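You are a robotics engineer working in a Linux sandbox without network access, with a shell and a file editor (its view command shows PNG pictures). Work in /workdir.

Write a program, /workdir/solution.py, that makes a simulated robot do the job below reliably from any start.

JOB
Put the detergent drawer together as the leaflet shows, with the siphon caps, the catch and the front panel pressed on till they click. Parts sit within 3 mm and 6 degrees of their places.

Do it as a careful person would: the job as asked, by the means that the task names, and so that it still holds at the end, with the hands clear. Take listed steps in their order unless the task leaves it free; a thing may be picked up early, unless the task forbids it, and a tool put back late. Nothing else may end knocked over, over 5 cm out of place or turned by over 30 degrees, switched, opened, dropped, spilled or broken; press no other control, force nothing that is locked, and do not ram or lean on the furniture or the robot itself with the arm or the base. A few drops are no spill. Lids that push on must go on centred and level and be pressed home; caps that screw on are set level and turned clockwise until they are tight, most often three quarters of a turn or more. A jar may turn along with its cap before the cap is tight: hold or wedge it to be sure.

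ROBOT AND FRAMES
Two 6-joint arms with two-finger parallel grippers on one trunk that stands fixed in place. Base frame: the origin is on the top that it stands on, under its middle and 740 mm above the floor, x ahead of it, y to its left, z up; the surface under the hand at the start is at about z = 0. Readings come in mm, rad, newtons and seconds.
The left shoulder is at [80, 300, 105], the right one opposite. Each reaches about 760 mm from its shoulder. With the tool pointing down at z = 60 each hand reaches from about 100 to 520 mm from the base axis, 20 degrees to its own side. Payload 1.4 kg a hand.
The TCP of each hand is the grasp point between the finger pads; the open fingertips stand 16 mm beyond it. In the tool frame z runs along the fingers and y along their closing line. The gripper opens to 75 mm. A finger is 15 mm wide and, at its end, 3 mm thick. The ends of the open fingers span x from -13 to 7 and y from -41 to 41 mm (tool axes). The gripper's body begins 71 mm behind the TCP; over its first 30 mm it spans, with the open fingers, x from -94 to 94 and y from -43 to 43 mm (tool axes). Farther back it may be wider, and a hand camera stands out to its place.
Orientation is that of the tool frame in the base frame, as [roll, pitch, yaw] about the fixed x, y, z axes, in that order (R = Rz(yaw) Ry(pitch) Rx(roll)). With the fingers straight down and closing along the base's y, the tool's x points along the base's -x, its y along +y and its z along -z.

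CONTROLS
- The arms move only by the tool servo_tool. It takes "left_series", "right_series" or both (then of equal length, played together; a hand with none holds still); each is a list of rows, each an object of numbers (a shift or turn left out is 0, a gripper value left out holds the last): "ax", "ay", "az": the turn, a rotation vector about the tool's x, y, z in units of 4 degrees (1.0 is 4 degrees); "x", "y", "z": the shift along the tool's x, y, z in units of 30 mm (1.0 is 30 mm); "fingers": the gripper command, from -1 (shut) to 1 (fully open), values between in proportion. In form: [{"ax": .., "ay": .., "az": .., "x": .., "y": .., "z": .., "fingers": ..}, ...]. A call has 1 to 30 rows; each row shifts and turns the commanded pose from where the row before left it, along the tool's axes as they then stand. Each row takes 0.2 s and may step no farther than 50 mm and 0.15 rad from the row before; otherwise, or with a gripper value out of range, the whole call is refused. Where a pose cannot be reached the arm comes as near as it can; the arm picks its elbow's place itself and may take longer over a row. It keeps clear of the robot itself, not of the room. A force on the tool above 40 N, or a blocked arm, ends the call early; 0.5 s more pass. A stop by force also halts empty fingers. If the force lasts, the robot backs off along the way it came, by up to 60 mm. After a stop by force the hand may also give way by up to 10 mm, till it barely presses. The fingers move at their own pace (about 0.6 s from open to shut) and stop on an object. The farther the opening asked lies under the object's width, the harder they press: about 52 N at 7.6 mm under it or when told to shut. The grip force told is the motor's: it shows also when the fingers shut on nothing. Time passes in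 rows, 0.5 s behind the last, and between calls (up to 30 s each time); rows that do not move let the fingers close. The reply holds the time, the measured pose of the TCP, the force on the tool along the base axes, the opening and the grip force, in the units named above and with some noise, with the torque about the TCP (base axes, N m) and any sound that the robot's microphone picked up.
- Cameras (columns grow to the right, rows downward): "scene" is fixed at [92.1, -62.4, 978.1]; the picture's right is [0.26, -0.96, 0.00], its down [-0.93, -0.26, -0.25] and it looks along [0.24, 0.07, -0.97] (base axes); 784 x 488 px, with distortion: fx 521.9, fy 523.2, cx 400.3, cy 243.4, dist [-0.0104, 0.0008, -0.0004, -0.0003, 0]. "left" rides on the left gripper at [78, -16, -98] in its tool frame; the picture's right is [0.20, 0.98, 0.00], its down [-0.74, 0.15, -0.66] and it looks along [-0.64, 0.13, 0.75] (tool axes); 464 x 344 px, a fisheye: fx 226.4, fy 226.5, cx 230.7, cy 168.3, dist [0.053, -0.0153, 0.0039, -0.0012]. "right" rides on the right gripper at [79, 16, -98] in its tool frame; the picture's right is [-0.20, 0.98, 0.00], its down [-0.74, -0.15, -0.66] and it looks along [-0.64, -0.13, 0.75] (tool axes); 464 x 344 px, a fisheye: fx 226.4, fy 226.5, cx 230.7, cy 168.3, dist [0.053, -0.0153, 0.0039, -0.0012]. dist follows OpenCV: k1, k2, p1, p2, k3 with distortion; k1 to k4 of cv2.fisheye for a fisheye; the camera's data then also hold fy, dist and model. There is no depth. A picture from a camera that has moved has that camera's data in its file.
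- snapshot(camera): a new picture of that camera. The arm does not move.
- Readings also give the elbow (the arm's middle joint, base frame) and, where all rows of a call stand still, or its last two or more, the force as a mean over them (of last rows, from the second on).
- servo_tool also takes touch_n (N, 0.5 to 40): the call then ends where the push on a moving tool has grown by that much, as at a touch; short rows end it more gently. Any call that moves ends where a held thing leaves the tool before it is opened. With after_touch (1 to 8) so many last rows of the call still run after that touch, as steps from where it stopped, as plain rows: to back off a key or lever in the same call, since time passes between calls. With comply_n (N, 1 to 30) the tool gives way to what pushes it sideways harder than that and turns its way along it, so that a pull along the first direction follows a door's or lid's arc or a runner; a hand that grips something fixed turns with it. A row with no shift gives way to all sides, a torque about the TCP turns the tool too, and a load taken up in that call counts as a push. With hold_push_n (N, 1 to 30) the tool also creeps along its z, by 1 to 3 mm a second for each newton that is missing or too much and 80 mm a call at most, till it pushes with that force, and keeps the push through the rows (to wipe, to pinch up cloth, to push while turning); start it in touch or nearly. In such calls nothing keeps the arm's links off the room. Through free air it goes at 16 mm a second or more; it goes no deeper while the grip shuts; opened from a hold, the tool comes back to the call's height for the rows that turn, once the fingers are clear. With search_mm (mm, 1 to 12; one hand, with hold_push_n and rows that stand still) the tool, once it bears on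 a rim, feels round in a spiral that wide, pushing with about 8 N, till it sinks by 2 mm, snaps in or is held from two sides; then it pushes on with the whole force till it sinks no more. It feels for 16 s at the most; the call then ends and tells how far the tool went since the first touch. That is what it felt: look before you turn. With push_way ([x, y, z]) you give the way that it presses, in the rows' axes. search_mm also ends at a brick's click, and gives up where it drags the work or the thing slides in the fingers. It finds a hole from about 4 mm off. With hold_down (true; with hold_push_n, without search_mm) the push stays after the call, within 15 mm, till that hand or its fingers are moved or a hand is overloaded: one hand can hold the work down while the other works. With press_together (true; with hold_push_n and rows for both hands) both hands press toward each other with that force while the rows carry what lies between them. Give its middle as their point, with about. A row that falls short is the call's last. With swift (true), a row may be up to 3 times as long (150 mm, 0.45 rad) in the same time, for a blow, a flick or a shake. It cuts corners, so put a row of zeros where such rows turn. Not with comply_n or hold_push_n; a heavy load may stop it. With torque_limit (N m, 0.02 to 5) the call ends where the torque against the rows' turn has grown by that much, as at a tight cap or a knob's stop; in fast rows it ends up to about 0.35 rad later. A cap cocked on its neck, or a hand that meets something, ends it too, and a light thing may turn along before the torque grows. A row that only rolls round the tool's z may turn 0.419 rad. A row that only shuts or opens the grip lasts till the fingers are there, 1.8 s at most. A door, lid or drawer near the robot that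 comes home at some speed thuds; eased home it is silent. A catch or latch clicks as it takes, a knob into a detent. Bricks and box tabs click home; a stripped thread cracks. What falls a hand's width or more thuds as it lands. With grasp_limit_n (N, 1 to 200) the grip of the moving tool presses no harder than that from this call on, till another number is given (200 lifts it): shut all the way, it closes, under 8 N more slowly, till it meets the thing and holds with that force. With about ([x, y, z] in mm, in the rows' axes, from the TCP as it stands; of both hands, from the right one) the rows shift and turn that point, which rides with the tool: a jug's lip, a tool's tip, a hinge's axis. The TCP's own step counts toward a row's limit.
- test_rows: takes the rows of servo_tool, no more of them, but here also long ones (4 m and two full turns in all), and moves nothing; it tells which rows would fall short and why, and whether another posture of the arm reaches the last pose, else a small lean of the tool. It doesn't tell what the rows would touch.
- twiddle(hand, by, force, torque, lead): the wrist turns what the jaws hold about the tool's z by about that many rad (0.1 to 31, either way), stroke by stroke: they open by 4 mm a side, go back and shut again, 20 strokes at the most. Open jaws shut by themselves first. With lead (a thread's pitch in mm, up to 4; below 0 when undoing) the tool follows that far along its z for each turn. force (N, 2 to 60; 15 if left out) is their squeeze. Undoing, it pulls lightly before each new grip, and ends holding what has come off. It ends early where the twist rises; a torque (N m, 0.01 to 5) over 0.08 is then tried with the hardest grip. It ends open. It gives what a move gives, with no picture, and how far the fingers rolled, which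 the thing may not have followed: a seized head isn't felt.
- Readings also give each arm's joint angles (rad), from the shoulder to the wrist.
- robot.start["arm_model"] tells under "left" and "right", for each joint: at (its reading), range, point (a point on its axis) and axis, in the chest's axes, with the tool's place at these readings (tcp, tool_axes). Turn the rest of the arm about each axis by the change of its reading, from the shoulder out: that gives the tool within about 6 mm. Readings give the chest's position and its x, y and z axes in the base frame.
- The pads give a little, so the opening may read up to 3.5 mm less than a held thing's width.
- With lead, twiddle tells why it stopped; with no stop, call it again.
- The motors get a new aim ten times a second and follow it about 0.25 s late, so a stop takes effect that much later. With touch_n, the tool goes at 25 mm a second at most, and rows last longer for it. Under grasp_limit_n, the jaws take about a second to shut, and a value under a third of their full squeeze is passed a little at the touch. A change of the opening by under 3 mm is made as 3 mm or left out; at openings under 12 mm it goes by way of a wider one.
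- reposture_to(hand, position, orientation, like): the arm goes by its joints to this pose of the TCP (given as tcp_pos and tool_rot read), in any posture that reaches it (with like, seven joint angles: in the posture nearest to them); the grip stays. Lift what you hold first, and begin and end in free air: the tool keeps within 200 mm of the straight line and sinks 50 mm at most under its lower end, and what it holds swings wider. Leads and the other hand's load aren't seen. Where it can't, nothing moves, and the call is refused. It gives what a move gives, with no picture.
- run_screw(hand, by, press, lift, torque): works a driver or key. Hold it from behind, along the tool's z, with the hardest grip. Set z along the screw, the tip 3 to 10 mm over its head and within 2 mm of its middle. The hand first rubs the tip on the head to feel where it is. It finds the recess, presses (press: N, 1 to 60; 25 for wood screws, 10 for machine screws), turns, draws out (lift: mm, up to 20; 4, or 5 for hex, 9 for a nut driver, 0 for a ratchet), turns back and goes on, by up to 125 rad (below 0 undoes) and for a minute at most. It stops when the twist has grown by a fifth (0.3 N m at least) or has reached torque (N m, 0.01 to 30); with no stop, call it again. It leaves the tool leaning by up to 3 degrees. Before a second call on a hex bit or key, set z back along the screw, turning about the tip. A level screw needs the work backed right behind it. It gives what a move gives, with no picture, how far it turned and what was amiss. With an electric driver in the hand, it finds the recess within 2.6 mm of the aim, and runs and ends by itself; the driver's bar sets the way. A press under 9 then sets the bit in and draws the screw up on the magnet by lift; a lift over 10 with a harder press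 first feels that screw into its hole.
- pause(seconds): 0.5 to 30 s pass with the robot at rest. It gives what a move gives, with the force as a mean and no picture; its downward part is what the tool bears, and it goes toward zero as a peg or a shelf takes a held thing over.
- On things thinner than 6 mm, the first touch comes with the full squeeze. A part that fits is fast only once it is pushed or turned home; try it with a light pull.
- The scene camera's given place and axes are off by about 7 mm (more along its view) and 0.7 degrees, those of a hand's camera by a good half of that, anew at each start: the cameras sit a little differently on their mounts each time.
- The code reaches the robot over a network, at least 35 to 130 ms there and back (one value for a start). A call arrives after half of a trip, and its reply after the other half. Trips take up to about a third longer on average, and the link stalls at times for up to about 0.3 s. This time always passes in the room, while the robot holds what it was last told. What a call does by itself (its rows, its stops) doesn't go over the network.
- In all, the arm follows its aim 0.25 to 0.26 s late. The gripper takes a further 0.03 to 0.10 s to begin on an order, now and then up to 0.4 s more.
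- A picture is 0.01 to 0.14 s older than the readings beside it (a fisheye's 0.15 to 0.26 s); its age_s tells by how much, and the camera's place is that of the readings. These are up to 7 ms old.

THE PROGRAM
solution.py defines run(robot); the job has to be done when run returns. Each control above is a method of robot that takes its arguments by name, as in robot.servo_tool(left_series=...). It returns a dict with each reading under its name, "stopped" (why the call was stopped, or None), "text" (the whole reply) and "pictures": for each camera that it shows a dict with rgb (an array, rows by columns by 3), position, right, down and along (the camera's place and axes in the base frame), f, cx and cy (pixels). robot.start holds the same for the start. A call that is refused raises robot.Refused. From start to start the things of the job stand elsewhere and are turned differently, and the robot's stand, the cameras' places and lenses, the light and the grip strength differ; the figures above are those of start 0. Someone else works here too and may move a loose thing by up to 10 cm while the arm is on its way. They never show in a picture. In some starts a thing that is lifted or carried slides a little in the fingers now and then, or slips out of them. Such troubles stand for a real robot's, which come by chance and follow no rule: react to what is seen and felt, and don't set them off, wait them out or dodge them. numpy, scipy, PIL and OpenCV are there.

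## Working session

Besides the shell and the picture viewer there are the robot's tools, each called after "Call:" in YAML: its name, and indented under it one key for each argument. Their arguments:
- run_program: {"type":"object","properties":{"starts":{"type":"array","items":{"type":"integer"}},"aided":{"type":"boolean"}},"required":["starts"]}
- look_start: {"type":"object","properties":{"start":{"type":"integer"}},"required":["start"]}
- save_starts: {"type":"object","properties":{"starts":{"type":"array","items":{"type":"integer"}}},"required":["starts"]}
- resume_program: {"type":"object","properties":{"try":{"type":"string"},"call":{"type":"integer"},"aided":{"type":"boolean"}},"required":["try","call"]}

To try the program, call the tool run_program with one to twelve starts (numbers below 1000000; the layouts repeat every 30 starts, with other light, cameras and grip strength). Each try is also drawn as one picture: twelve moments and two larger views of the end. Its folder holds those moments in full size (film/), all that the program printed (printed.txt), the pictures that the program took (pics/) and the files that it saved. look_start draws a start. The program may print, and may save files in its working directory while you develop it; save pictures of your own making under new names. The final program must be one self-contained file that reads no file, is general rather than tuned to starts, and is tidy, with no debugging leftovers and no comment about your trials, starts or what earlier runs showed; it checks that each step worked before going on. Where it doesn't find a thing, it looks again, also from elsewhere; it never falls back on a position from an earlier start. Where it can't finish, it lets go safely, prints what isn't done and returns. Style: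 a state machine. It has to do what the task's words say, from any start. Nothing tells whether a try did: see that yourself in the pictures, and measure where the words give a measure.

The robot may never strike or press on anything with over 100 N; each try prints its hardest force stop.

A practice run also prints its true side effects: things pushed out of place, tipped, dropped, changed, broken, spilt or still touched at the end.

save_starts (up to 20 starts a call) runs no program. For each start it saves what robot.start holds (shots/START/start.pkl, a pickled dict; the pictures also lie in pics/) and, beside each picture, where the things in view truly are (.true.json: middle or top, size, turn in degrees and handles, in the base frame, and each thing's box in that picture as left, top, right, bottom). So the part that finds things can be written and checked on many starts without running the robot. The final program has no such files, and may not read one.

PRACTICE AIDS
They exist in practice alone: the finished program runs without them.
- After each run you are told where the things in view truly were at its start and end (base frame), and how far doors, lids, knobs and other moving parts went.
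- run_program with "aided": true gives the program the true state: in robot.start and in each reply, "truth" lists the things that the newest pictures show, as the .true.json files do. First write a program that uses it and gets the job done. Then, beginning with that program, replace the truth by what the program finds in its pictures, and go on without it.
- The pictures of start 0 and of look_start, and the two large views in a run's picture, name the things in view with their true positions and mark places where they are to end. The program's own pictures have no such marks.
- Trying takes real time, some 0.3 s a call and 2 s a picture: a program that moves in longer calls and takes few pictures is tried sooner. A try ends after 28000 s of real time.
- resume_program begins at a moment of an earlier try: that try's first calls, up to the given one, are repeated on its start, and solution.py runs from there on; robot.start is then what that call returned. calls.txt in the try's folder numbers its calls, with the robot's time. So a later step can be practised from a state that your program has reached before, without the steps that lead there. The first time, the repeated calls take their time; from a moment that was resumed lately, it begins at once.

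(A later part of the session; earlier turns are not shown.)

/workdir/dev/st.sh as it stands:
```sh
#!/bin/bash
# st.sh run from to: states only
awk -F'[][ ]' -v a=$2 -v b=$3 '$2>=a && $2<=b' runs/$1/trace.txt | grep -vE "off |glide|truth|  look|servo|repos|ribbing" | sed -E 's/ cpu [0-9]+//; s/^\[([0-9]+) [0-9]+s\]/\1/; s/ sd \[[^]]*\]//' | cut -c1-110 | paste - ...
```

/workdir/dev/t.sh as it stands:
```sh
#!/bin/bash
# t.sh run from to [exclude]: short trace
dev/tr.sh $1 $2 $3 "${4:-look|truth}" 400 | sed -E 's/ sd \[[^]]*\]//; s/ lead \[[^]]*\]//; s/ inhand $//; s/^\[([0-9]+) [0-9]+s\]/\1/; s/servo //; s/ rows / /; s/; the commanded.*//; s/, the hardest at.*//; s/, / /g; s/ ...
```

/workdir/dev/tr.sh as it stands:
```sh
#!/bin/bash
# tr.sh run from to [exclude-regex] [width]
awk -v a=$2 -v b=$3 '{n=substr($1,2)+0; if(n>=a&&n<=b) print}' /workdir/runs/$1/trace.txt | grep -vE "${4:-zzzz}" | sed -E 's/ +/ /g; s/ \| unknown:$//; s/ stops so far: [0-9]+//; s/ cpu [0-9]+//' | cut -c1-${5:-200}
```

Call:
run_program:
  starts: [315,1007,1027,243,1052,1014,1116,1180]

```text
start 315: the program ran to its end; ended at 811 s after 438 calls; force stops 0; side effects: none; picture: runs/047_start315/film.png
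truly, at the start (base frame, mm): detergent drawer middle [315.0, 155.0, 23.0], turned -97.0 degrees; softener cup middle [496.0, -23.0, 28.0], turned -2.0 degrees; bleach cup middle [497.0, 451.0, 28.0], turned -88.0 degrees; tablet basket middle [355.0, 288.0, 28.0], turned -93.0 degrees; liquid gate middle [398.0, -160.0, 37.0], turned -90.0 degrees; siphon cap middle [341.0, -147.0, 34.0], turned -86.0 degrees; siphon cap middle [416.0, -34.0, 14.0], turned 149.0 degrees; release catch middle [487.0, 168.0, 10.0], turned 64.0 degrees; drawer front panel middle [315.0, 368.0, 15.0], turned 170.0 degrees; detergent drawer leaflet middle [677.0, 172.0, 133.0], turned -97.0 degrees
truly, at the end (base frame, mm): detergent drawer middle [323.0, 151.0, 23.0], turned -96.0 degrees; softener cup middle [259.0, 122.0, 32.0], turned -96.0 degrees; bleach cup middle [346.0, 113.0, 32.0], turned 84.0 degrees; tablet basket middle [250.0, 188.0, 32.0], turned 84.0 degrees; liquid gate middle [392.0, 174.0, 35.0], turned -96.0 degrees; siphon cap middle [346.0, 113.0, 43.0], turned -62.0 degrees; siphon cap middle [259.0, 122.0, 43.0], turned -66.0 degrees; release catch middle [411.0, 106.0, 48.0], turned -96.0 degrees; drawer front panel middle [199.0, 164.0, 36.0], turned -96.0 degrees
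[434 795s] finish second cap cpu 92
[437 811s] plans/taps panel:2/3 catch:3/0 gate:1/0 basket:1/0 bleach:1/0 softener:1/1 first:1/0 second:2/0

start 1007: the program ran to its end; ended at 680 s after 346 calls; force stops 0; side effects: none; picture: runs/047_start1007/film.png
truly, at the start (base frame, mm): detergent drawer middle [227.0, 69.0, 23.0], turned -115.0 degrees; softener cup middle [217.0, -124.0, 28.0], turned 18.0 degrees; bleach cup middle [453.0, 237.0, 28.0], turned -106.0 degrees; tablet basket middle [358.0, 301.0, 28.0], turned -81.0 degrees; liquid gate middle [298.0, -260.0, 37.0], turned -90.0 degrees; siphon cap middle [109.0, -98.0, 14.0], turned 104.0 degrees; siphon cap middle [333.0, -146.0, 34.0], turned -79.0 degrees; release catch middle [284.0, -102.0, 14.0], turned -94.0 degrees; drawer front panel middle [222.0, 325.0, 36.0], turned -98.0 degrees; detergent drawer leaflet middle [534.0, -86.0, 133.0], turned -96.0 degrees
truly, at the end (base frame, mm): detergent drawer middle [229.0, 65.0, 23.0], turned -116.0 degrees; softener cup middle [158.0, 58.0, 32.0], turned 64.0 degrees; bleach cup middle [237.0, 20.0, 32.0], turned 64.0 degrees; tablet basket middle [173.0, 125.0, 32.0], turned -116.0 degrees; liquid gate middle [301.0, 63.0, 35.0], turned -116.0 degrees; siphon cap middle [237.0, 20.0, 43.0], turned -161.0 degrees; siphon cap middle [158.0, 58.0, 43.0], turned 99.0 degrees; release catch middle [297.0, -8.0, 48.0], turned 64.0 degrees; drawer front panel middle [116.0, 119.0, 36.0], turned -116.0 degrees
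[239 459s]   NO ROUTE left
[344 674s] finish second cap cpu 113
[345 680s] plans/taps panel:1/3 catch:1/0 gate:1/0 basket:1/0 bleach:1/0 softener:1/1 first:2/0 second:1/2

start 1027: the program ran to its end; ended at 724 s after 401 calls; force stops 0; side effects: none; picture: runs/047_start1027/film.png
truly, at the start (base frame, mm): detergent drawer middle [338.0, 124.0, 23.0], turned -115.0 degrees; softener cup middle [529.0, -113.0, 28.0], turned -17.0 degrees; bleach cup middle [483.0, 324.0, 28.0], turned 125.0 degrees; tablet basket middle [388.0, 293.0, 28.0], turned -85.0 degrees; liquid gate middle [398.0, -210.0, 37.0], turned -90.0 degrees; siphon cap middle [333.0, -92.0, 34.0], turned -82.0 degrees; siphon cap middle [457.0, -117.0, 34.0], turned -82.0 degrees; release catch middle [402.0, -60.0, 10.0], turned -46.0 degrees; drawer front panel middle [219.0, 373.0, 15.0], turned -30.0 degrees; detergent drawer leaflet middle [689.0, 29.0, 133.0], turned -89.0 degrees
truly, at the end (base frame, mm): detergent drawer middle [344.0, 122.0, 23.0], turned -115.0 degrees; softener cup middle [273.0, 115.0, 32.0], turned 65.0 degrees; bleach cup middle [353.0, 78.0, 32.0], turned 65.0 degrees; tablet basket middle [287.0, 182.0, 32.0], turned 65.0 degrees; liquid gate middle [416.0, 122.0, 35.0], turned -115.0 degrees; siphon cap middle [353.0, 78.0, 43.0], turned -68.0 degrees; siphon cap middle [273.0, 115.0, 43.0], turned 176.0 degrees; release catch middle [412.0, 50.0, 48.0], turned -115.0 degrees; drawer front panel middle [230.0, 175.0, 36.0], turned -115.0 degrees
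[160 306s] push catch cpu 35
[397 710s] finish second cap cpu 70
[400 724s] plans/taps panel:3/3 catch:2/0 gate:1/0 basket:1/0 bleach:1/0 softener:1/0 first:1/0 second:1/0

start 243: the program ran to its end; ended at 897 s after 479 calls; force stops 0; side effects: none; picture: runs/047_start243/film.png
truly, at the start (base frame, mm): detergent drawer middle [310.0, 14.0, 23.0], turned -71.0 degrees; softener cup middle [300.0, -149.0, 28.0], turned 117.0 degrees; bleach cup middle [341.0, 259.0, 28.0], turned -72.0 degrees; tablet basket middle [531.0, 207.0, 28.0], turned -55.0 degrees; liquid gate middle [398.0, -310.0, 37.0], turned -90.0 degrees; siphon cap middle [160.0, -153.0, 14.0], turned -93.0 degrees; siphon cap middle [529.0, -91.0, 14.0], turned 30.0 degrees; release catch middle [527.0, -4.0, 14.0], turned -83.0 degrees; drawer front panel middle [246.0, 224.0, 15.0], turned 92.0 degrees; detergent drawer leaflet middle [712.0, -42.0, 133.0], turned -90.0 degrees
truly, at the end (base frame, mm): detergent drawer middle [306.0, 25.0, 23.0], turned -70.0 degrees; softener cup middle [260.0, -30.0, 32.0], turned 110.0 degrees; bleach cup middle [344.0, 1.0, 32.0], turned -70.0 degrees; tablet basket middle [224.0, 26.0, 32.0], turned -70.0 degrees; liquid gate middle [356.0, 76.0, 35.0], turned 110.0 degrees; siphon cap middle [344.0, 1.0, 43.0], turned -150.0 degrees; siphon cap middle [260.0, -30.0, 43.0], turned 65.0 degrees; release catch middle [405.0, 23.0, 48.0], turned -69.0 degrees; drawer front panel middle [188.0, -19.0, 36.0], turned -70.0 degrees
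[154 325s] inspect catch cpu 41
[476 885s] finish second cap cpu 117
[478 897s] plans/taps panel:3/11 catch:2/0 gate:1/0 basket:1/0 bleach:1/1 softener:1/1 first:3/0 second:2/0

start 1052: the program ran to its end; ended at 771 s after 431 calls; force stops 0; side effects: none; picture: runs/047_start1052/film.png
truly, at the start (base frame, mm): detergent drawer middle [342.0, 124.0, 23.0], turned -90.0 degrees; softener cup middle [526.0, 73.0, 28.0], turned -152.0 degrees; bleach cup middle [358.0, 366.0, 28.0], turned -31.0 degrees; tablet basket middle [486.0, 383.0, 28.0], turned 35.0 degrees; liquid gate middle [398.0, -160.0, 37.0], turned -90.0 degrees; siphon cap middle [205.0, -109.0, 14.0], turned -62.0 degrees; siphon cap middle [434.0, -57.0, 14.0], turned 10.0 degrees; release catch middle [424.0, 6.0, 10.0], turned 12.0 degrees; drawer front panel middle [224.0, 270.0, 15.0], turned -2.0 degrees; detergent drawer leaflet middle [696.0, 153.0, 133.0], turned -92.0 degrees
truly, at the end (base frame, mm): detergent drawer middle [345.0, 122.0, 23.0], turned -91.0 degrees; softener cup middle [283.0, 87.0, 32.0], turned -91.0 degrees; bleach cup middle [371.0, 85.0, 32.0], turned -91.0 degrees; tablet basket middle [269.0, 153.0, 32.0], turned 89.0 degrees; liquid gate middle [411.0, 150.0, 35.0], turned -91.0 degrees; siphon cap middle [283.0, 87.0, 43.0], turned -19.0 degrees; siphon cap middle [371.0, 85.0, 43.0], turned 76.0 degrees; release catch middle [436.0, 84.0, 48.0], turned 89.0 degrees; drawer front panel middle [220.0, 124.0, 36.0], turned -91.0 degrees
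[427 755s] finish second cap cpu 82
[430 770s] plans/taps panel:3/3 catch:2/0 gate:1/1 basket:1/0 bleach:1/0 softener:1/0 first:2/0 second:2/0

start 1014: the program ran to its end; ended at 744 s after 419 calls; force stops 0; side effects: none; picture: runs/047_start1014/film.png
truly, at the start (base frame, mm): detergent drawer middle [308.0, -7.0, 23.0], turned -85.0 degrees; softener cup middle [192.0, -214.0, 28.0], turned 11.0 degrees; bleach cup middle [542.0, 180.0, 28.0], turned -18.0 degrees; tablet basket middle [398.0, 329.0, 28.0], turned -175.0 degrees; liquid gate middle [398.0, -310.0, 37.0], turned -90.0 degrees; siphon cap middle [255.0, -332.0, 14.0], turned -150.0 degrees; siphon cap middle [495.0, -163.0, 34.0], turned -90.0 degrees; release catch middle [265.0, -165.0, 14.0], turned -77.0 degrees; drawer front panel middle [365.0, 193.0, 15.0], turned -170.0 degrees; detergent drawer leaflet middle [704.0, -52.0, 133.0], turned -89.0 degrees
truly, at the end (base frame, mm): detergent drawer middle [314.0, -8.0, 23.0], turned -84.0 degrees; softener cup middle [257.0, -51.0, 32.0], turned -84.0 degrees; bleach cup middle [344.0, -42.0, 32.0], turned -83.0 degrees; tablet basket middle [235.0, 12.0, 32.0], turned -84.0 degrees; liquid gate middle [375.0, 28.0, 35.0], turned -83.0 degrees; siphon cap middle [257.0, -51.0, 43.0], turned -26.0 degrees; siphon cap middle [344.0, -42.0, 43.0], turned 161.0 degrees; release catch middle [410.0, -34.0, 48.0], turned -84.0 degrees; drawer front panel middle [189.0, -23.0, 36.0], turned -84.0 degrees
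[416 732s] finish second cap cpu 75
[418 744s] plans/taps panel:2/3 catch:1/2 gate:1/0 basket:1/1 bleach:1/0 softener:1/0 first:1/0 second:4/0

start 1116: the program ran to its end; ended at 608 s after 322 calls; force stops 0; side effects: none; picture: runs/047_start1116/film.png
truly, at the start (base frame, mm): detergent drawer middle [330.0, 193.0, 23.0], turned -99.0 degrees; softener cup middle [543.0, -14.0, 28.0], turned -118.0 degrees; bleach cup middle [393.0, 356.0, 28.0], turned -177.0 degrees; tablet basket middle [546.0, 416.0, 28.0], turned 98.0 degrees; liquid gate middle [398.0, -110.0, 37.0], turned -90.0 degrees; siphon cap middle [272.0, 34.0, 34.0], turned -69.0 degrees; siphon cap middle [541.0, 114.0, 14.0], turned -121.0 degrees; release catch middle [384.0, 28.0, 14.0], turned -99.0 degrees; drawer front panel middle [296.0, 456.0, 36.0], turned -103.0 degrees; detergent drawer leaflet middle [710.0, 165.0, 133.0], turned -91.0 degrees
truly, at the end (base frame, mm): detergent drawer middle [337.0, 193.0, 23.0], turned -99.0 degrees; softener cup middle [271.0, 167.0, 32.0], turned -99.0 degrees; bleach cup middle [358.0, 153.0, 32.0], turned 81.0 degrees; tablet basket middle [266.0, 234.0, 32.0], turned 81.0 degrees; liquid gate middle [405.0, 211.0, 35.0], turned -99.0 degrees; siphon cap middle [271.0, 167.0, 43.0], turned 104.0 degrees; siphon cap middle [358.0, 153.0, 43.0], turned -102.0 degrees; release catch middle [422.0, 142.0, 48.0], turned 81.0 degrees; drawer front panel middle [213.0, 213.0, 36.0], turned -99.0 degrees
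[318 592s] finish second cap cpu 81
[321 608s] plans/taps panel:1/3 catch:1/0 gate:1/0 basket:1/0 bleach:1/0 softener:1/0 first:2/0 second:1/0

start 1180: the program ran to its end; ended at 902 s after 494 calls; force stops 1, the hardest at 40 N; side effects: none; picture: runs/047_start1180/film.png
truly, at the start (base frame, mm): detergent drawer middle [266.0, 41.0, 23.0], turned -83.0 degrees; softener cup middle [329.0, -123.0, 28.0], turned 47.0 degrees; bleach cup middle [496.0, 89.0, 28.0], turned -63.0 degrees; tablet basket middle [434.0, 263.0, 28.0], turned 104.0 degrees; liquid gate middle [398.0, -310.0, 37.0], turned -90.0 degrees; siphon cap middle [217.0, -228.0, 34.0], turned -112.0 degrees; siphon cap middle [438.0, -221.0, 14.0], turned -134.0 degrees; release catch middle [452.0, -52.0, 10.0], turned 35.0 degrees; drawer front panel middle [298.0, 280.0, 36.0], turned -67.0 degrees; detergent drawer leaflet middle [669.0, -64.0, 133.0], turned -85.0 degrees
truly, at the end (base frame, mm): detergent drawer middle [268.0, 31.0, 23.0], turned -84.0 degrees; softener cup middle [210.0, -12.0, 32.0], turned 96.0 degrees; bleach cup middle [297.0, -3.0, 32.0], turned -84.0 degrees; tablet basket middle [188.0, 53.0, 32.0], turned 95.0 degrees; liquid gate middle [330.0, 67.0, 35.0], turned 95.0 degrees; siphon cap middle [210.0, -12.0, 43.0], turned 73.0 degrees; siphon cap middle [297.0, -3.0, 43.0], turned -21.0 degrees; release catch middle [363.0, 3.0, 48.0], turned -84.0 degrees; drawer front panel middle [143.0, 18.0, 36.0], turned -85.0 degrees
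[32 88s]   NO ROUTE right
[32 88s]   NO ROUTE right
[64 142s]   NO ROUTE right
[64 142s]   NO ROUTE right
halted: left arm: stopped in row 11 (left hand): the force on the tool passed its limit at 40 N (the readings are from after the stop); the commanded pose is now the measured one
[72 159s] recover panel cpu 27
[73 162s] put_away panel cpu 27
[491 890s] finish second cap cpu 85
[493 902s] plans/taps panel:3/3 catch:3/0 gate:1/0 basket:1/0 bleach:1/0 softener:1/0 first:3/2 second:1/0
```

```bash
cd /workdir; for s in 315 1007 1027 243 1052 1014 1116 1180; do echo -n "$s clicks: "; grep -ci "click" runs/047_start$s/trace.txt; done; dev/st.sh 047_start1180 0 130 3000; echo; dev/t.sh 047_start1180 58 76; cat dev/catchend.py | head -30
```

```text
315 clicks: 4
1007 clicks: 4
1027 clicks: 4
243 clicks: 4
1052 clicks: 4
1014 clicks: 4
1116 clicks: 4
1180 clicks: 4
0 survey |12 search |15 next_step |15 plan panel|15 find_front panel|17   face True |17 plan panel|17 plan panel left w 20 pad [  0. -10.  65.] +0 +0 [298. 279.  36.] final|17 reach panel|21 straddle panel|25   sink to 0.3 got 0.0|26 grip panel|28 carry panel|31 watch panel|32   NO ROUTE right|32   NO ROUTE right|32   nohelper|32 hook panel|42 start_over panel|43 carry panel|46 watch panel|47   nohelper|47 hook panel|59 start_over panel|60 carry panel|63 watch panel|64   NO ROUTE right|64   NO ROUTE right|64   nohelper|64 hook panel|72 recover panel|72 start_over panel|73 put_away panel|73 carry panel|76 set_down panel|82   sink to -2.0 got 5.3|82 release panel|86 plan panel|86 find_front panel|88   face True |88 plan panel|88 plan panel right w 20 pad [  0. -10.  65.] -30 -30 [261. 201.  36.] final|88 reach panel|92 straddle panel|98   sink to 0.3 got -0.2|99 grip panel|101 carry panel|104 watch panel|107 hook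 panel|125 lower panel|126   sink to -3.0 got 2.4|126 press panel|128 release panel

58 l 8 [165.5 -12.7 114.3] F [-0.6 -6.6 17.7] w 18.5 56.4 
58 glide short by [2.6 3.2 -16.1] vs seat [13.69 10.66 38.03 -0.57 -1.43 2.91]
59 start_over panel
60 l 10 [165.9 -12.3 169.6] F [-0.6 0.3 -3.9] w 18.5 56.2 
60 carry panel
62 l 9 [167.6 -23.2 174.4] F [-1.0 7.4 -5.1] w 18.5 56.1 
63 watch panel
64 l 5 [168.3 -30.0 136.6] F [1.0 -1.0 1.7] w 18.5 56.0 
64 NO ROUTE right
64 NO ROUTE right
64 nohelper
64 hook panel
65 l 6 [156.8 -7.0 145.0] F [3.0 -6.3 1.5] w 18.5 56.0 
65 glide short by [1.2 0.2 0.4] vs seat [-12.96 -5.42 69.54 -0.13 -7.91 0.14]
66 l 8 [158.3 -7.6 137.4] F [3.3 -6.5 3.3] w 18.5 55.8 
67 off 1.34 [0.7 0.93 0.81] [0.68 -0.05 0.22] inhand [-0.13 0. -0.5 -0. -0.34 0. ]
68 l 8 [157.8 -7.5 120.1] F [3.7 -5.6 2.2] w 18.5 56.5 
68 glide short by [-0.1 -0.2 -0.8] vs seat [-12.87 -3.68 43.81 0.13 -7.99 0.2 ]
69 l 5 [163.0 -5.8 119.1] F [-0.2 -5.0 1.7] w 18.5 56.2 
69 glide short by [0.5 -0.1 0.1] vs seat [-12.86 1.64 42.92 0.08 -8.09 0.02]
70 l 7 [167.1 -13.6 116.4] F [-3.5 6.5 -4.4] w 18.5 55.8 
70 glide short by [2.2 -1.7 2.8] vs seat [-5.27 2.89 40. -0.37 -7.17 -0.23]
71 l 7 [174.4 -21.9 116.9] F [-4.0 6.1 -4.2] w 18.5 55.8 
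71 glide short by [3.2 -0.2 2.3] vs seat [3.84 7.93 40.42 -0.34 -6.75 1.88]
72 l 11 [181.5 -37.1 116.8] F [-0.2 0.2 0.0] w 18.5 55.3 stopped in row 11 (left hand): the force on the tool passed its limit at 40 N (the readings are from after the st
72 recover panel
72 start_over panel
73 l 10 [180.0 -33.4 170.3] F [0.1 -0.7 -3.6] w 18.5 55.5
73 put_away panel
73 carry panel
75 l 21 [256.9 207.5 166.6] F [1.9 -3.9 2.1] w 18.5 55.8
76 set_down panel
"""catchend.py batch 'start x y; ...': crops of the seated catch from late hand pictures"""
from cam import *
import glob,sys
ims=[]
for item in sys.argv[2].split(';'):
    s,x,y=map(int,item.split()); d=glob.glob('/workdir/runs/%s_start%d'%(sys.argv[1],s))[0]
    js=sorted(glob.glob(d+'/pics/*t.json')); rows=[]; P=np.array([x,y,61.])
    for j in js[int(len(js)*0.55):]:
        cam=json.load(open(j)); r=np.array(cam['position'])-P; dist=np.linalg.norm(r)
        if -r@np.array(cam['along'])/dist>0.75 and dist<260: rows.append((r[2]/dist**2,j,cam))
    rows.sort(key=lambda r:-r[0]); got=[]
    for _,j,cam in rows[:40]:
        cam['rgb']=cv2.imread(j[:-4]+'png'); im=warp(cam,P+[40,40,0],[0,-1,0],[-1,0,0],80,80,0.5)
        b,g,r=im.astype(float).transpose(2,0,1); m=(r>1.35*g)&(g>1.35*b)&(r>60)
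        if m.sum()>1500:
            cy,cx=np.argwhere(m).mean(0); im=warp(cam,P+[40-cy*.5+25,40-cx*.5+25,0],[0,-1,0],[-1,0,0],50,50,0.3125)
            got.append((cv2.Laplacian(cv2.GaussianBlur(im[50:110,50:110,2],(0,0),2).astype(np.float32),-1).std()*(m.sum()>2000),im))
    got=[g[1] for g in got[:6:3]]; got+=[np.zeros((160,160,3),np.uint8)]*(2-len(got))
    im=np.hstack(got); cv2.putText(im,str(s),(2,18),0,.6,(0,0,255),2); ims.append(im)
ims+=[ims[0]*0]*(-len(ims)%4)
cv2.imwrite('/workdir/view/a.png',np.vstack([np.hstack(ims[i:i+4]) for i in range(0,len(ims),4)]))
```

View /workdir/runs/047_start1180/film.png

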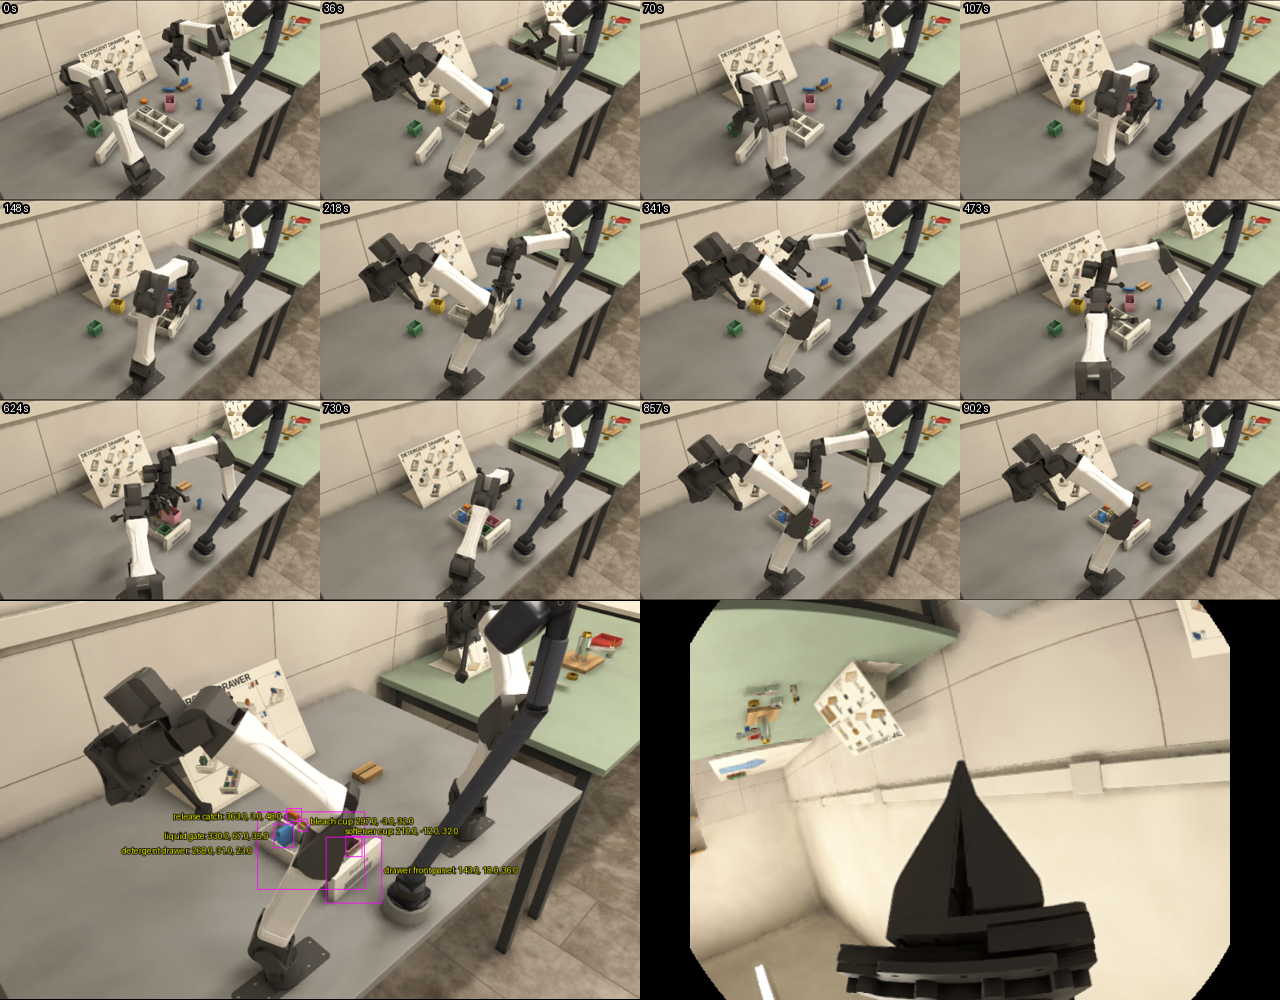

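```bash
cd /workdir; dev/t.sh 047_start1180 26 59 "truth|NO ROUTE" | grep -v "^[0-9]* l [0-9]" | cut -c1-150; ls runs/047_start1180 | head -30 | tr '\n' ' '; cat dev/ov.py | head -20
```

```text
26 look left drawer:0.77/39% panel:0.56/89%
26 off 0.80 [-0.71 0.23 0.04] [0.18 0.12 0.15]
26 grip panel
28 carry panel
29 look left drawer:0.84/55% panel:MISS(0.51)
31 look left drawer:0.91/80% panel:MISS(0.45)
31 watch panel
32 nohelper
32 hook panel
33 glide short by [1.5 -0.2 -1.4] vs seat [-12.8 -5.64 71.43 -0.11 -8.26 -0. ]
35 look left drawer:0.90/82% panel:MISS(0.46)
35 off 1.47 [0.35 1.34 2.62] [0.43 -0.22 0.23] inhand [-0.14 0. -0.5 -0. -0.34 0. ]
36 glide short by [1.7 0.5 -0.9] vs seat [-12.25 -6.22 43.85 -0.35 -8.09 -0.44]
37 glide short by [1.5 0.1 -0.7] vs seat [-12.38 0.18 43.7 -0.26 -8.32 -0.32]
38 glide short by [2.9 1.9 1. ] vs seat [-0.62 1.04 41.93 -0.69 -7.97 -0.45]
39 glide short by [2.6 2.3 1. ] vs seat [7.94 7.92 41.89 -0.43 -7.71 1.62]
40 glide short by [1.4 4.6 -3.9] vs seat [14.48 11.75 38.75 -0.74 -0.59 2.77]
41 glide short by [1.7 4.8 -16.3] vs seat [16.26 11.67 38.23 -0.46 -2.03 2.88]
42 look left drawer:0.91/82% panel:MISS(0.60)
42 start_over panel
43 carry panel
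44 look left drawer:0.92/79% panel:MISS(0.41)
46 look left drawer:0.92/80% panel:MISS(0.42)
46 watch panel
47 nohelper
47 hook panel
48 glide short by [2. 0. -0.] vs seat [-13.12 -6.32 70. -0.27 -7.98 0.04]
50 look left drawer:0.90/82% panel:MISS(0.46)
50 off 2.22 [0.46 2.14 0.65] [0.47 0.04 0.14] inhand [-0.14 0. -0.5 -0. -0.34 0. ]
52 look left drawer:0.89/82% panel:MISS(0.45)
52 off 0.95 [0.38 -0.82 0.84] [0.13 -0.27 0.07] inhand [-0.14 0. -0.5 -0. -0.34 0. ]
53 glide short by [2.1 0.9 -1.2] vs seat [-11.94 -6.51 44.24 -0.24 -8.28 -0.1 ]
54 glide short by [4.9 1.1 3.4] vs seat [-12.85 -4.35 39.32 -1.14 -7.66 -0.66]
55 glide short by [2.1 -1.1 2.5] vs seat [-4.78 2.78 40.34 -0.34 -6.96 -0.38]
56 glide short by [3.1 -1.4 1.8] vs seat [2.96 8.2 40.91 -0.31 -6.76 1.73]
57 glide short by [2.4 2.3 -5.4] vs seat [12.19 11.07 40.27 -0.59 -0.84 2.86]
58 glide short by [2.6 3.2 -16.1] vs seat [13.69 10.66 38.03 -0.57 -1.43 2.91]
59 look left drawer:0.91/82% panel:MISS(0.60)
59 start_over panel
calls.txt film film.png jobs log.pkl ov pics printed.txt solution.py trace.txt "ov.py run n n n ...: overlays side by side"
import sys,glob,cv2,numpy as np
d=glob.glob('/workdir/runs/'+sys.argv[1])[0]; ims=[cv2.imread('%s/ov/%04d.jpg'%(d,int(n))) for n in sys.argv[2:]]
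ims=[cv2.resize(i,(928,688)) if i.shape[1]!=928 else i for i in ims]
n=2 if len(ims)<5 else 3
while len(ims)%n: ims.append(ims[0]*0)
im=np.vstack([np.hstack(ims[i:i+n]) for i in range(0,len(ims),n)])
if n==3: im=cv2.resize(im,None,fx=2/3,fy=2/3,interpolation=cv2.INTER_AREA)
cv2.imwrite('/workdir/view/a.png',im)
```

```bash
cd /workdir/dev; python3 catchend.py 047 '315 411 106; 1007 297 -8; 1027 412 50; 243 405 23; 1052 436 84; 1014 410 -34; 1116 422 142; 1180 363 3'
```

```text
(no output)
```

View /workdir/view/a.png

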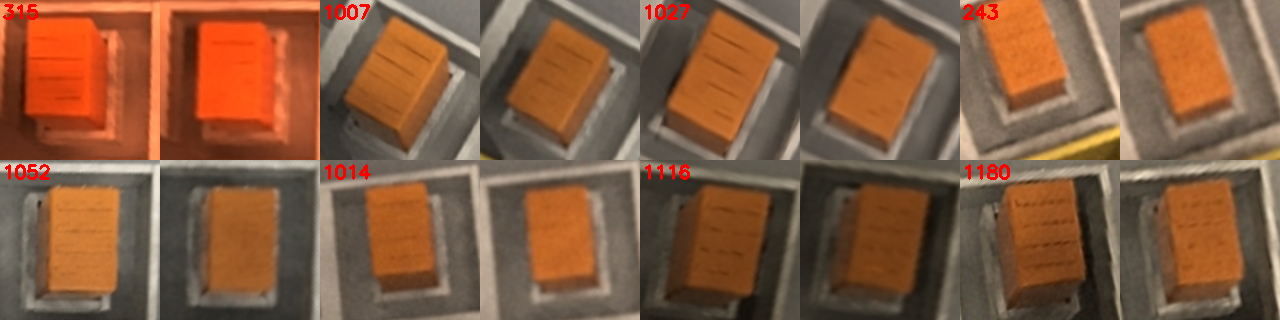

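```bash
cd /workdir; dev/t.sh 047_start1180 0 26 "truth|NO ROUTE" | grep "look" | sed -E 's/ (leaflet|softener|bleach|basket|catch|stand|gate|first|second)[a-z ]*:[^ ]*//g' | cut -c1-120; ls runs/047_start1180/ov | head -20 | tr '\n' ' '; python3 dev/ov.py 047_start1180 17 21 24 26 29 42
```

```text
3 look scene fingers:0.57/62% fingers:0.63/62% | unknown: drawer leaflet panel softener cup bleach cup basket catch stan
4 look left drawer:0.80/100% | unknown: leaflet panel gate first cap second cap
5 look right drawer:0.90/100% panel:0.86/100%
7 look left drawer:0.89/95% panel:0.97/100%
10 look right drawer:0.95/85%
12 look scene drawer:0.86/39% panel:0.97/100%
15 look right
17 look left drawer:0.86/61% panel:0.89/100%
21 look left panel:0.88/100% drawer:0.85/50% panel:0.68/86%
24 look left drawer:0.82/43% panel:0.63/86%
26 look left drawer:0.77/39% panel:0.56/89%
0003.jpg 0004.jpg 0005.jpg 0007.jpg 0010.jpg 0012.jpg 0015.jpg 0017.jpg 0021.jpg 0024.jpg 0026.jpg 0029.jpg 0031.jpg 0035.jpg 0042.jpg 0044.jpg 0046.jpg 0050.jpg 0052.jpg 0059.jpg 
```

View /workdir/view/a.png

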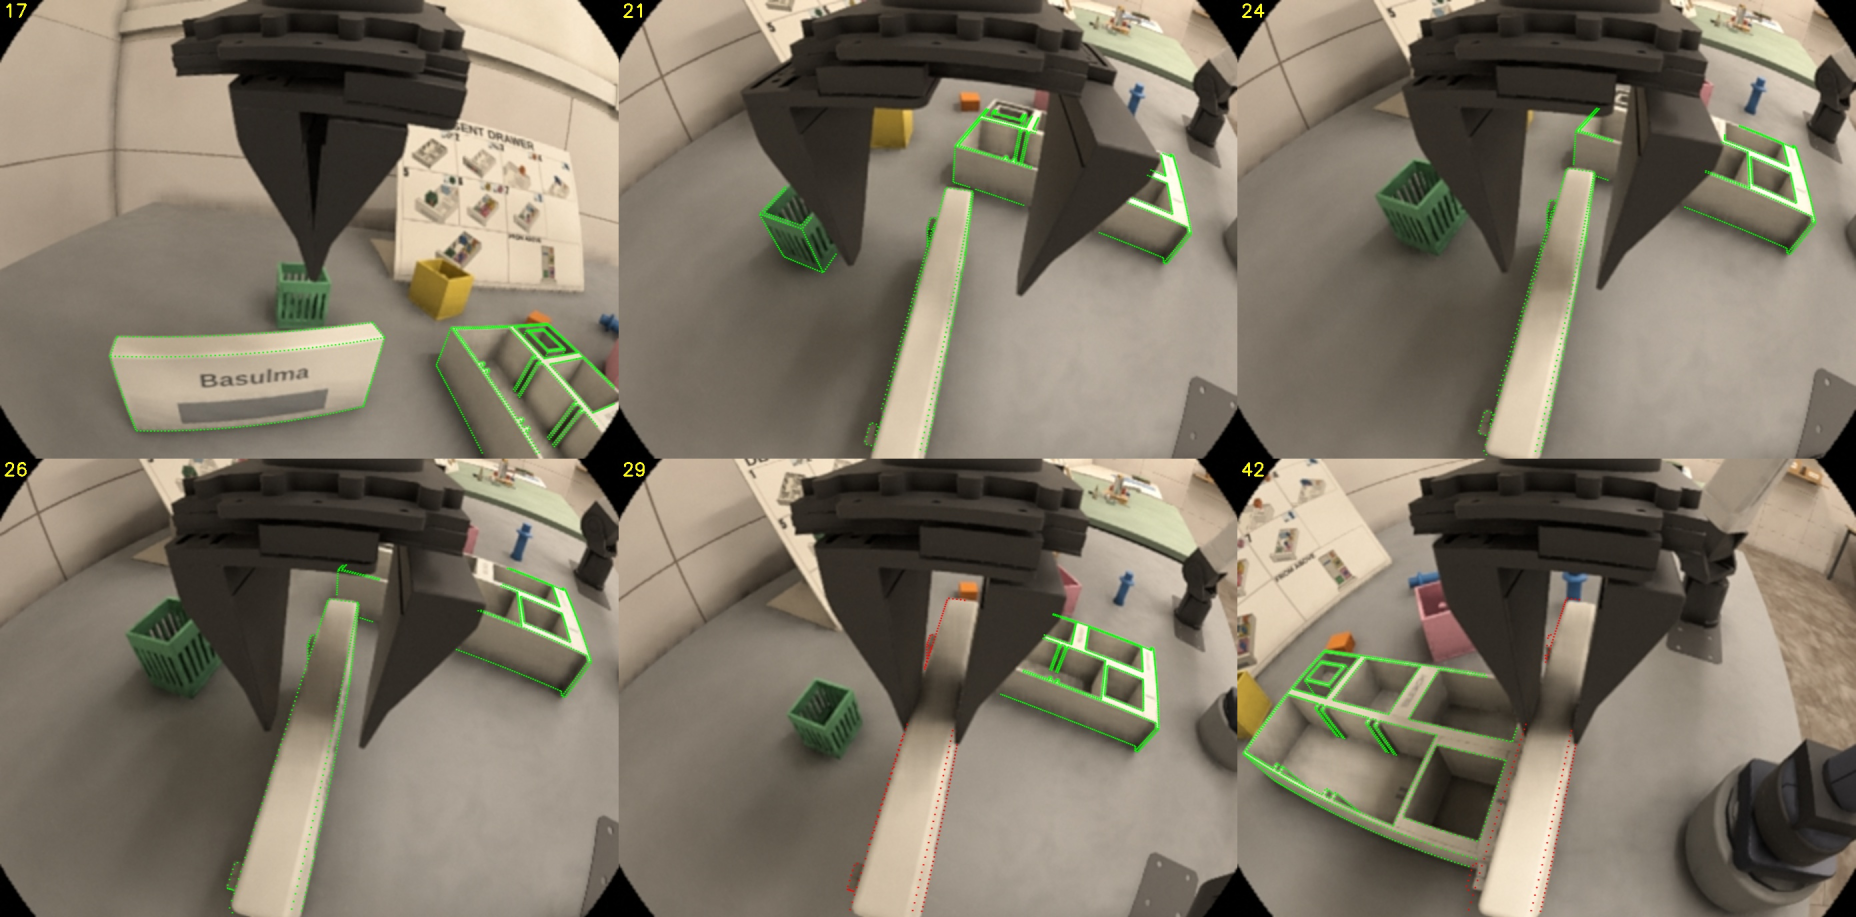

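```bash
cd /workdir; cat src/*.py > solution.py; cp solution.py dev/final_048.py; rm -rf dev/src_v11; cp -r src dev/src_v11; python3 -m py_compile solution.py; python3 -m pyflakes solution.py 2>/dev/null; diff dev/final_034.py solution.py; wc -l solution.py
```

```text
430a431,440
> def usual_grey(rgb):
>     """A picture's colour cast and brightness, taking most of its well-lit parts to be grey."""
>     pixels = blur(rgb.astype(np.float32), 0.6).reshape(-1, 3)
>     light = pixels.mean(1)
>     lit = (light > 0.55 * np.percentile(light, 60)) & (pixels.max(1) < 235)
>     light, shares = light[lit], pixels[lit] / light[lit, None]
>     plain = np.ptp(shares / np.median(shares, axis=0), axis=1) < 0.35
>     return np.median(shares[plain], axis=0), np.median(light[plain])
> 
> 
432c442,445
<     """A picture with its lens, split into brightness and colour."""
---
>     """A picture with its lens, freed of its cast and split into brightness and colour.
> 
>     A burnt-out channel is taken to be no weaker than the others.
>     """
442,447c455,460
<         image = blur(self.rgb.astype(np.float32), 0.6)
<         self.light = image.mean(-1)
<         shares = image / np.maximum(self.light, 1)[..., None]
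<         plain = (self.light > 60) & (self.light < 220) & (np.ptp(shares, axis=-1) < 0.4)
<         self.level = np.median(self.light[plain])
<         red, green, blue = (image / np.median(shares[plain], axis=0)).transpose(2, 0, 1)
---
>         cast, self.level = usual_grey(self.rgb)
>         image = self.rgb / cast
>         burnt = self.rgb >= 250
>         image = blur(np.where(burnt, image.max(-1, keepdims=True), image), 0.6)
>         self.light, self.burnt = image.mean(-1), burnt.any(-1).astype(np.float32)
>         red, green, blue = image.transpose(2, 0, 1)
493c506
<             white = np.minimum(self.over_table(cream), 0.7) + self.over_table(np.log(self.light + 10))
---
>             white = np.minimum(self.over_table(cream), 0.7) + self.over_table(np.log(self.light + 10) + 0.2 * self.burnt)
1096,1099c1109
<         self.looks = 0
<         for arm in self.arms:
<             self.view = View(robot.start["pictures"][arm.hand])
<             self.see_fingers(arm)
---
>         self.looks, self.view, self.camera = 0, None, None
1198a1209
>         """Learns how a camera sits on its hand from the open fingers in its first picture."""
1200,1201c1211,1212
<         shape = finger_ends(OPEN + 1.3)
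<         sighting = Sighting(self.view, shape, DARK, T, slopes @ self.belief.cov @ slopes.T + spread(0.3, 0.01), -EZ)
---
>         view, shape = View(self.robot.start["pictures"][arm.hand]), finger_ends(OPEN + 1.3)
>         sighting = Sighting(view, shape, DARK, T, slopes @ self.belief.cov @ slopes.T + spread(0.3, 0.01), -EZ)
1939a1951,1952
>         for arm in world.arms:
>             world.see_fingers(arm)
2389 solution.py
```

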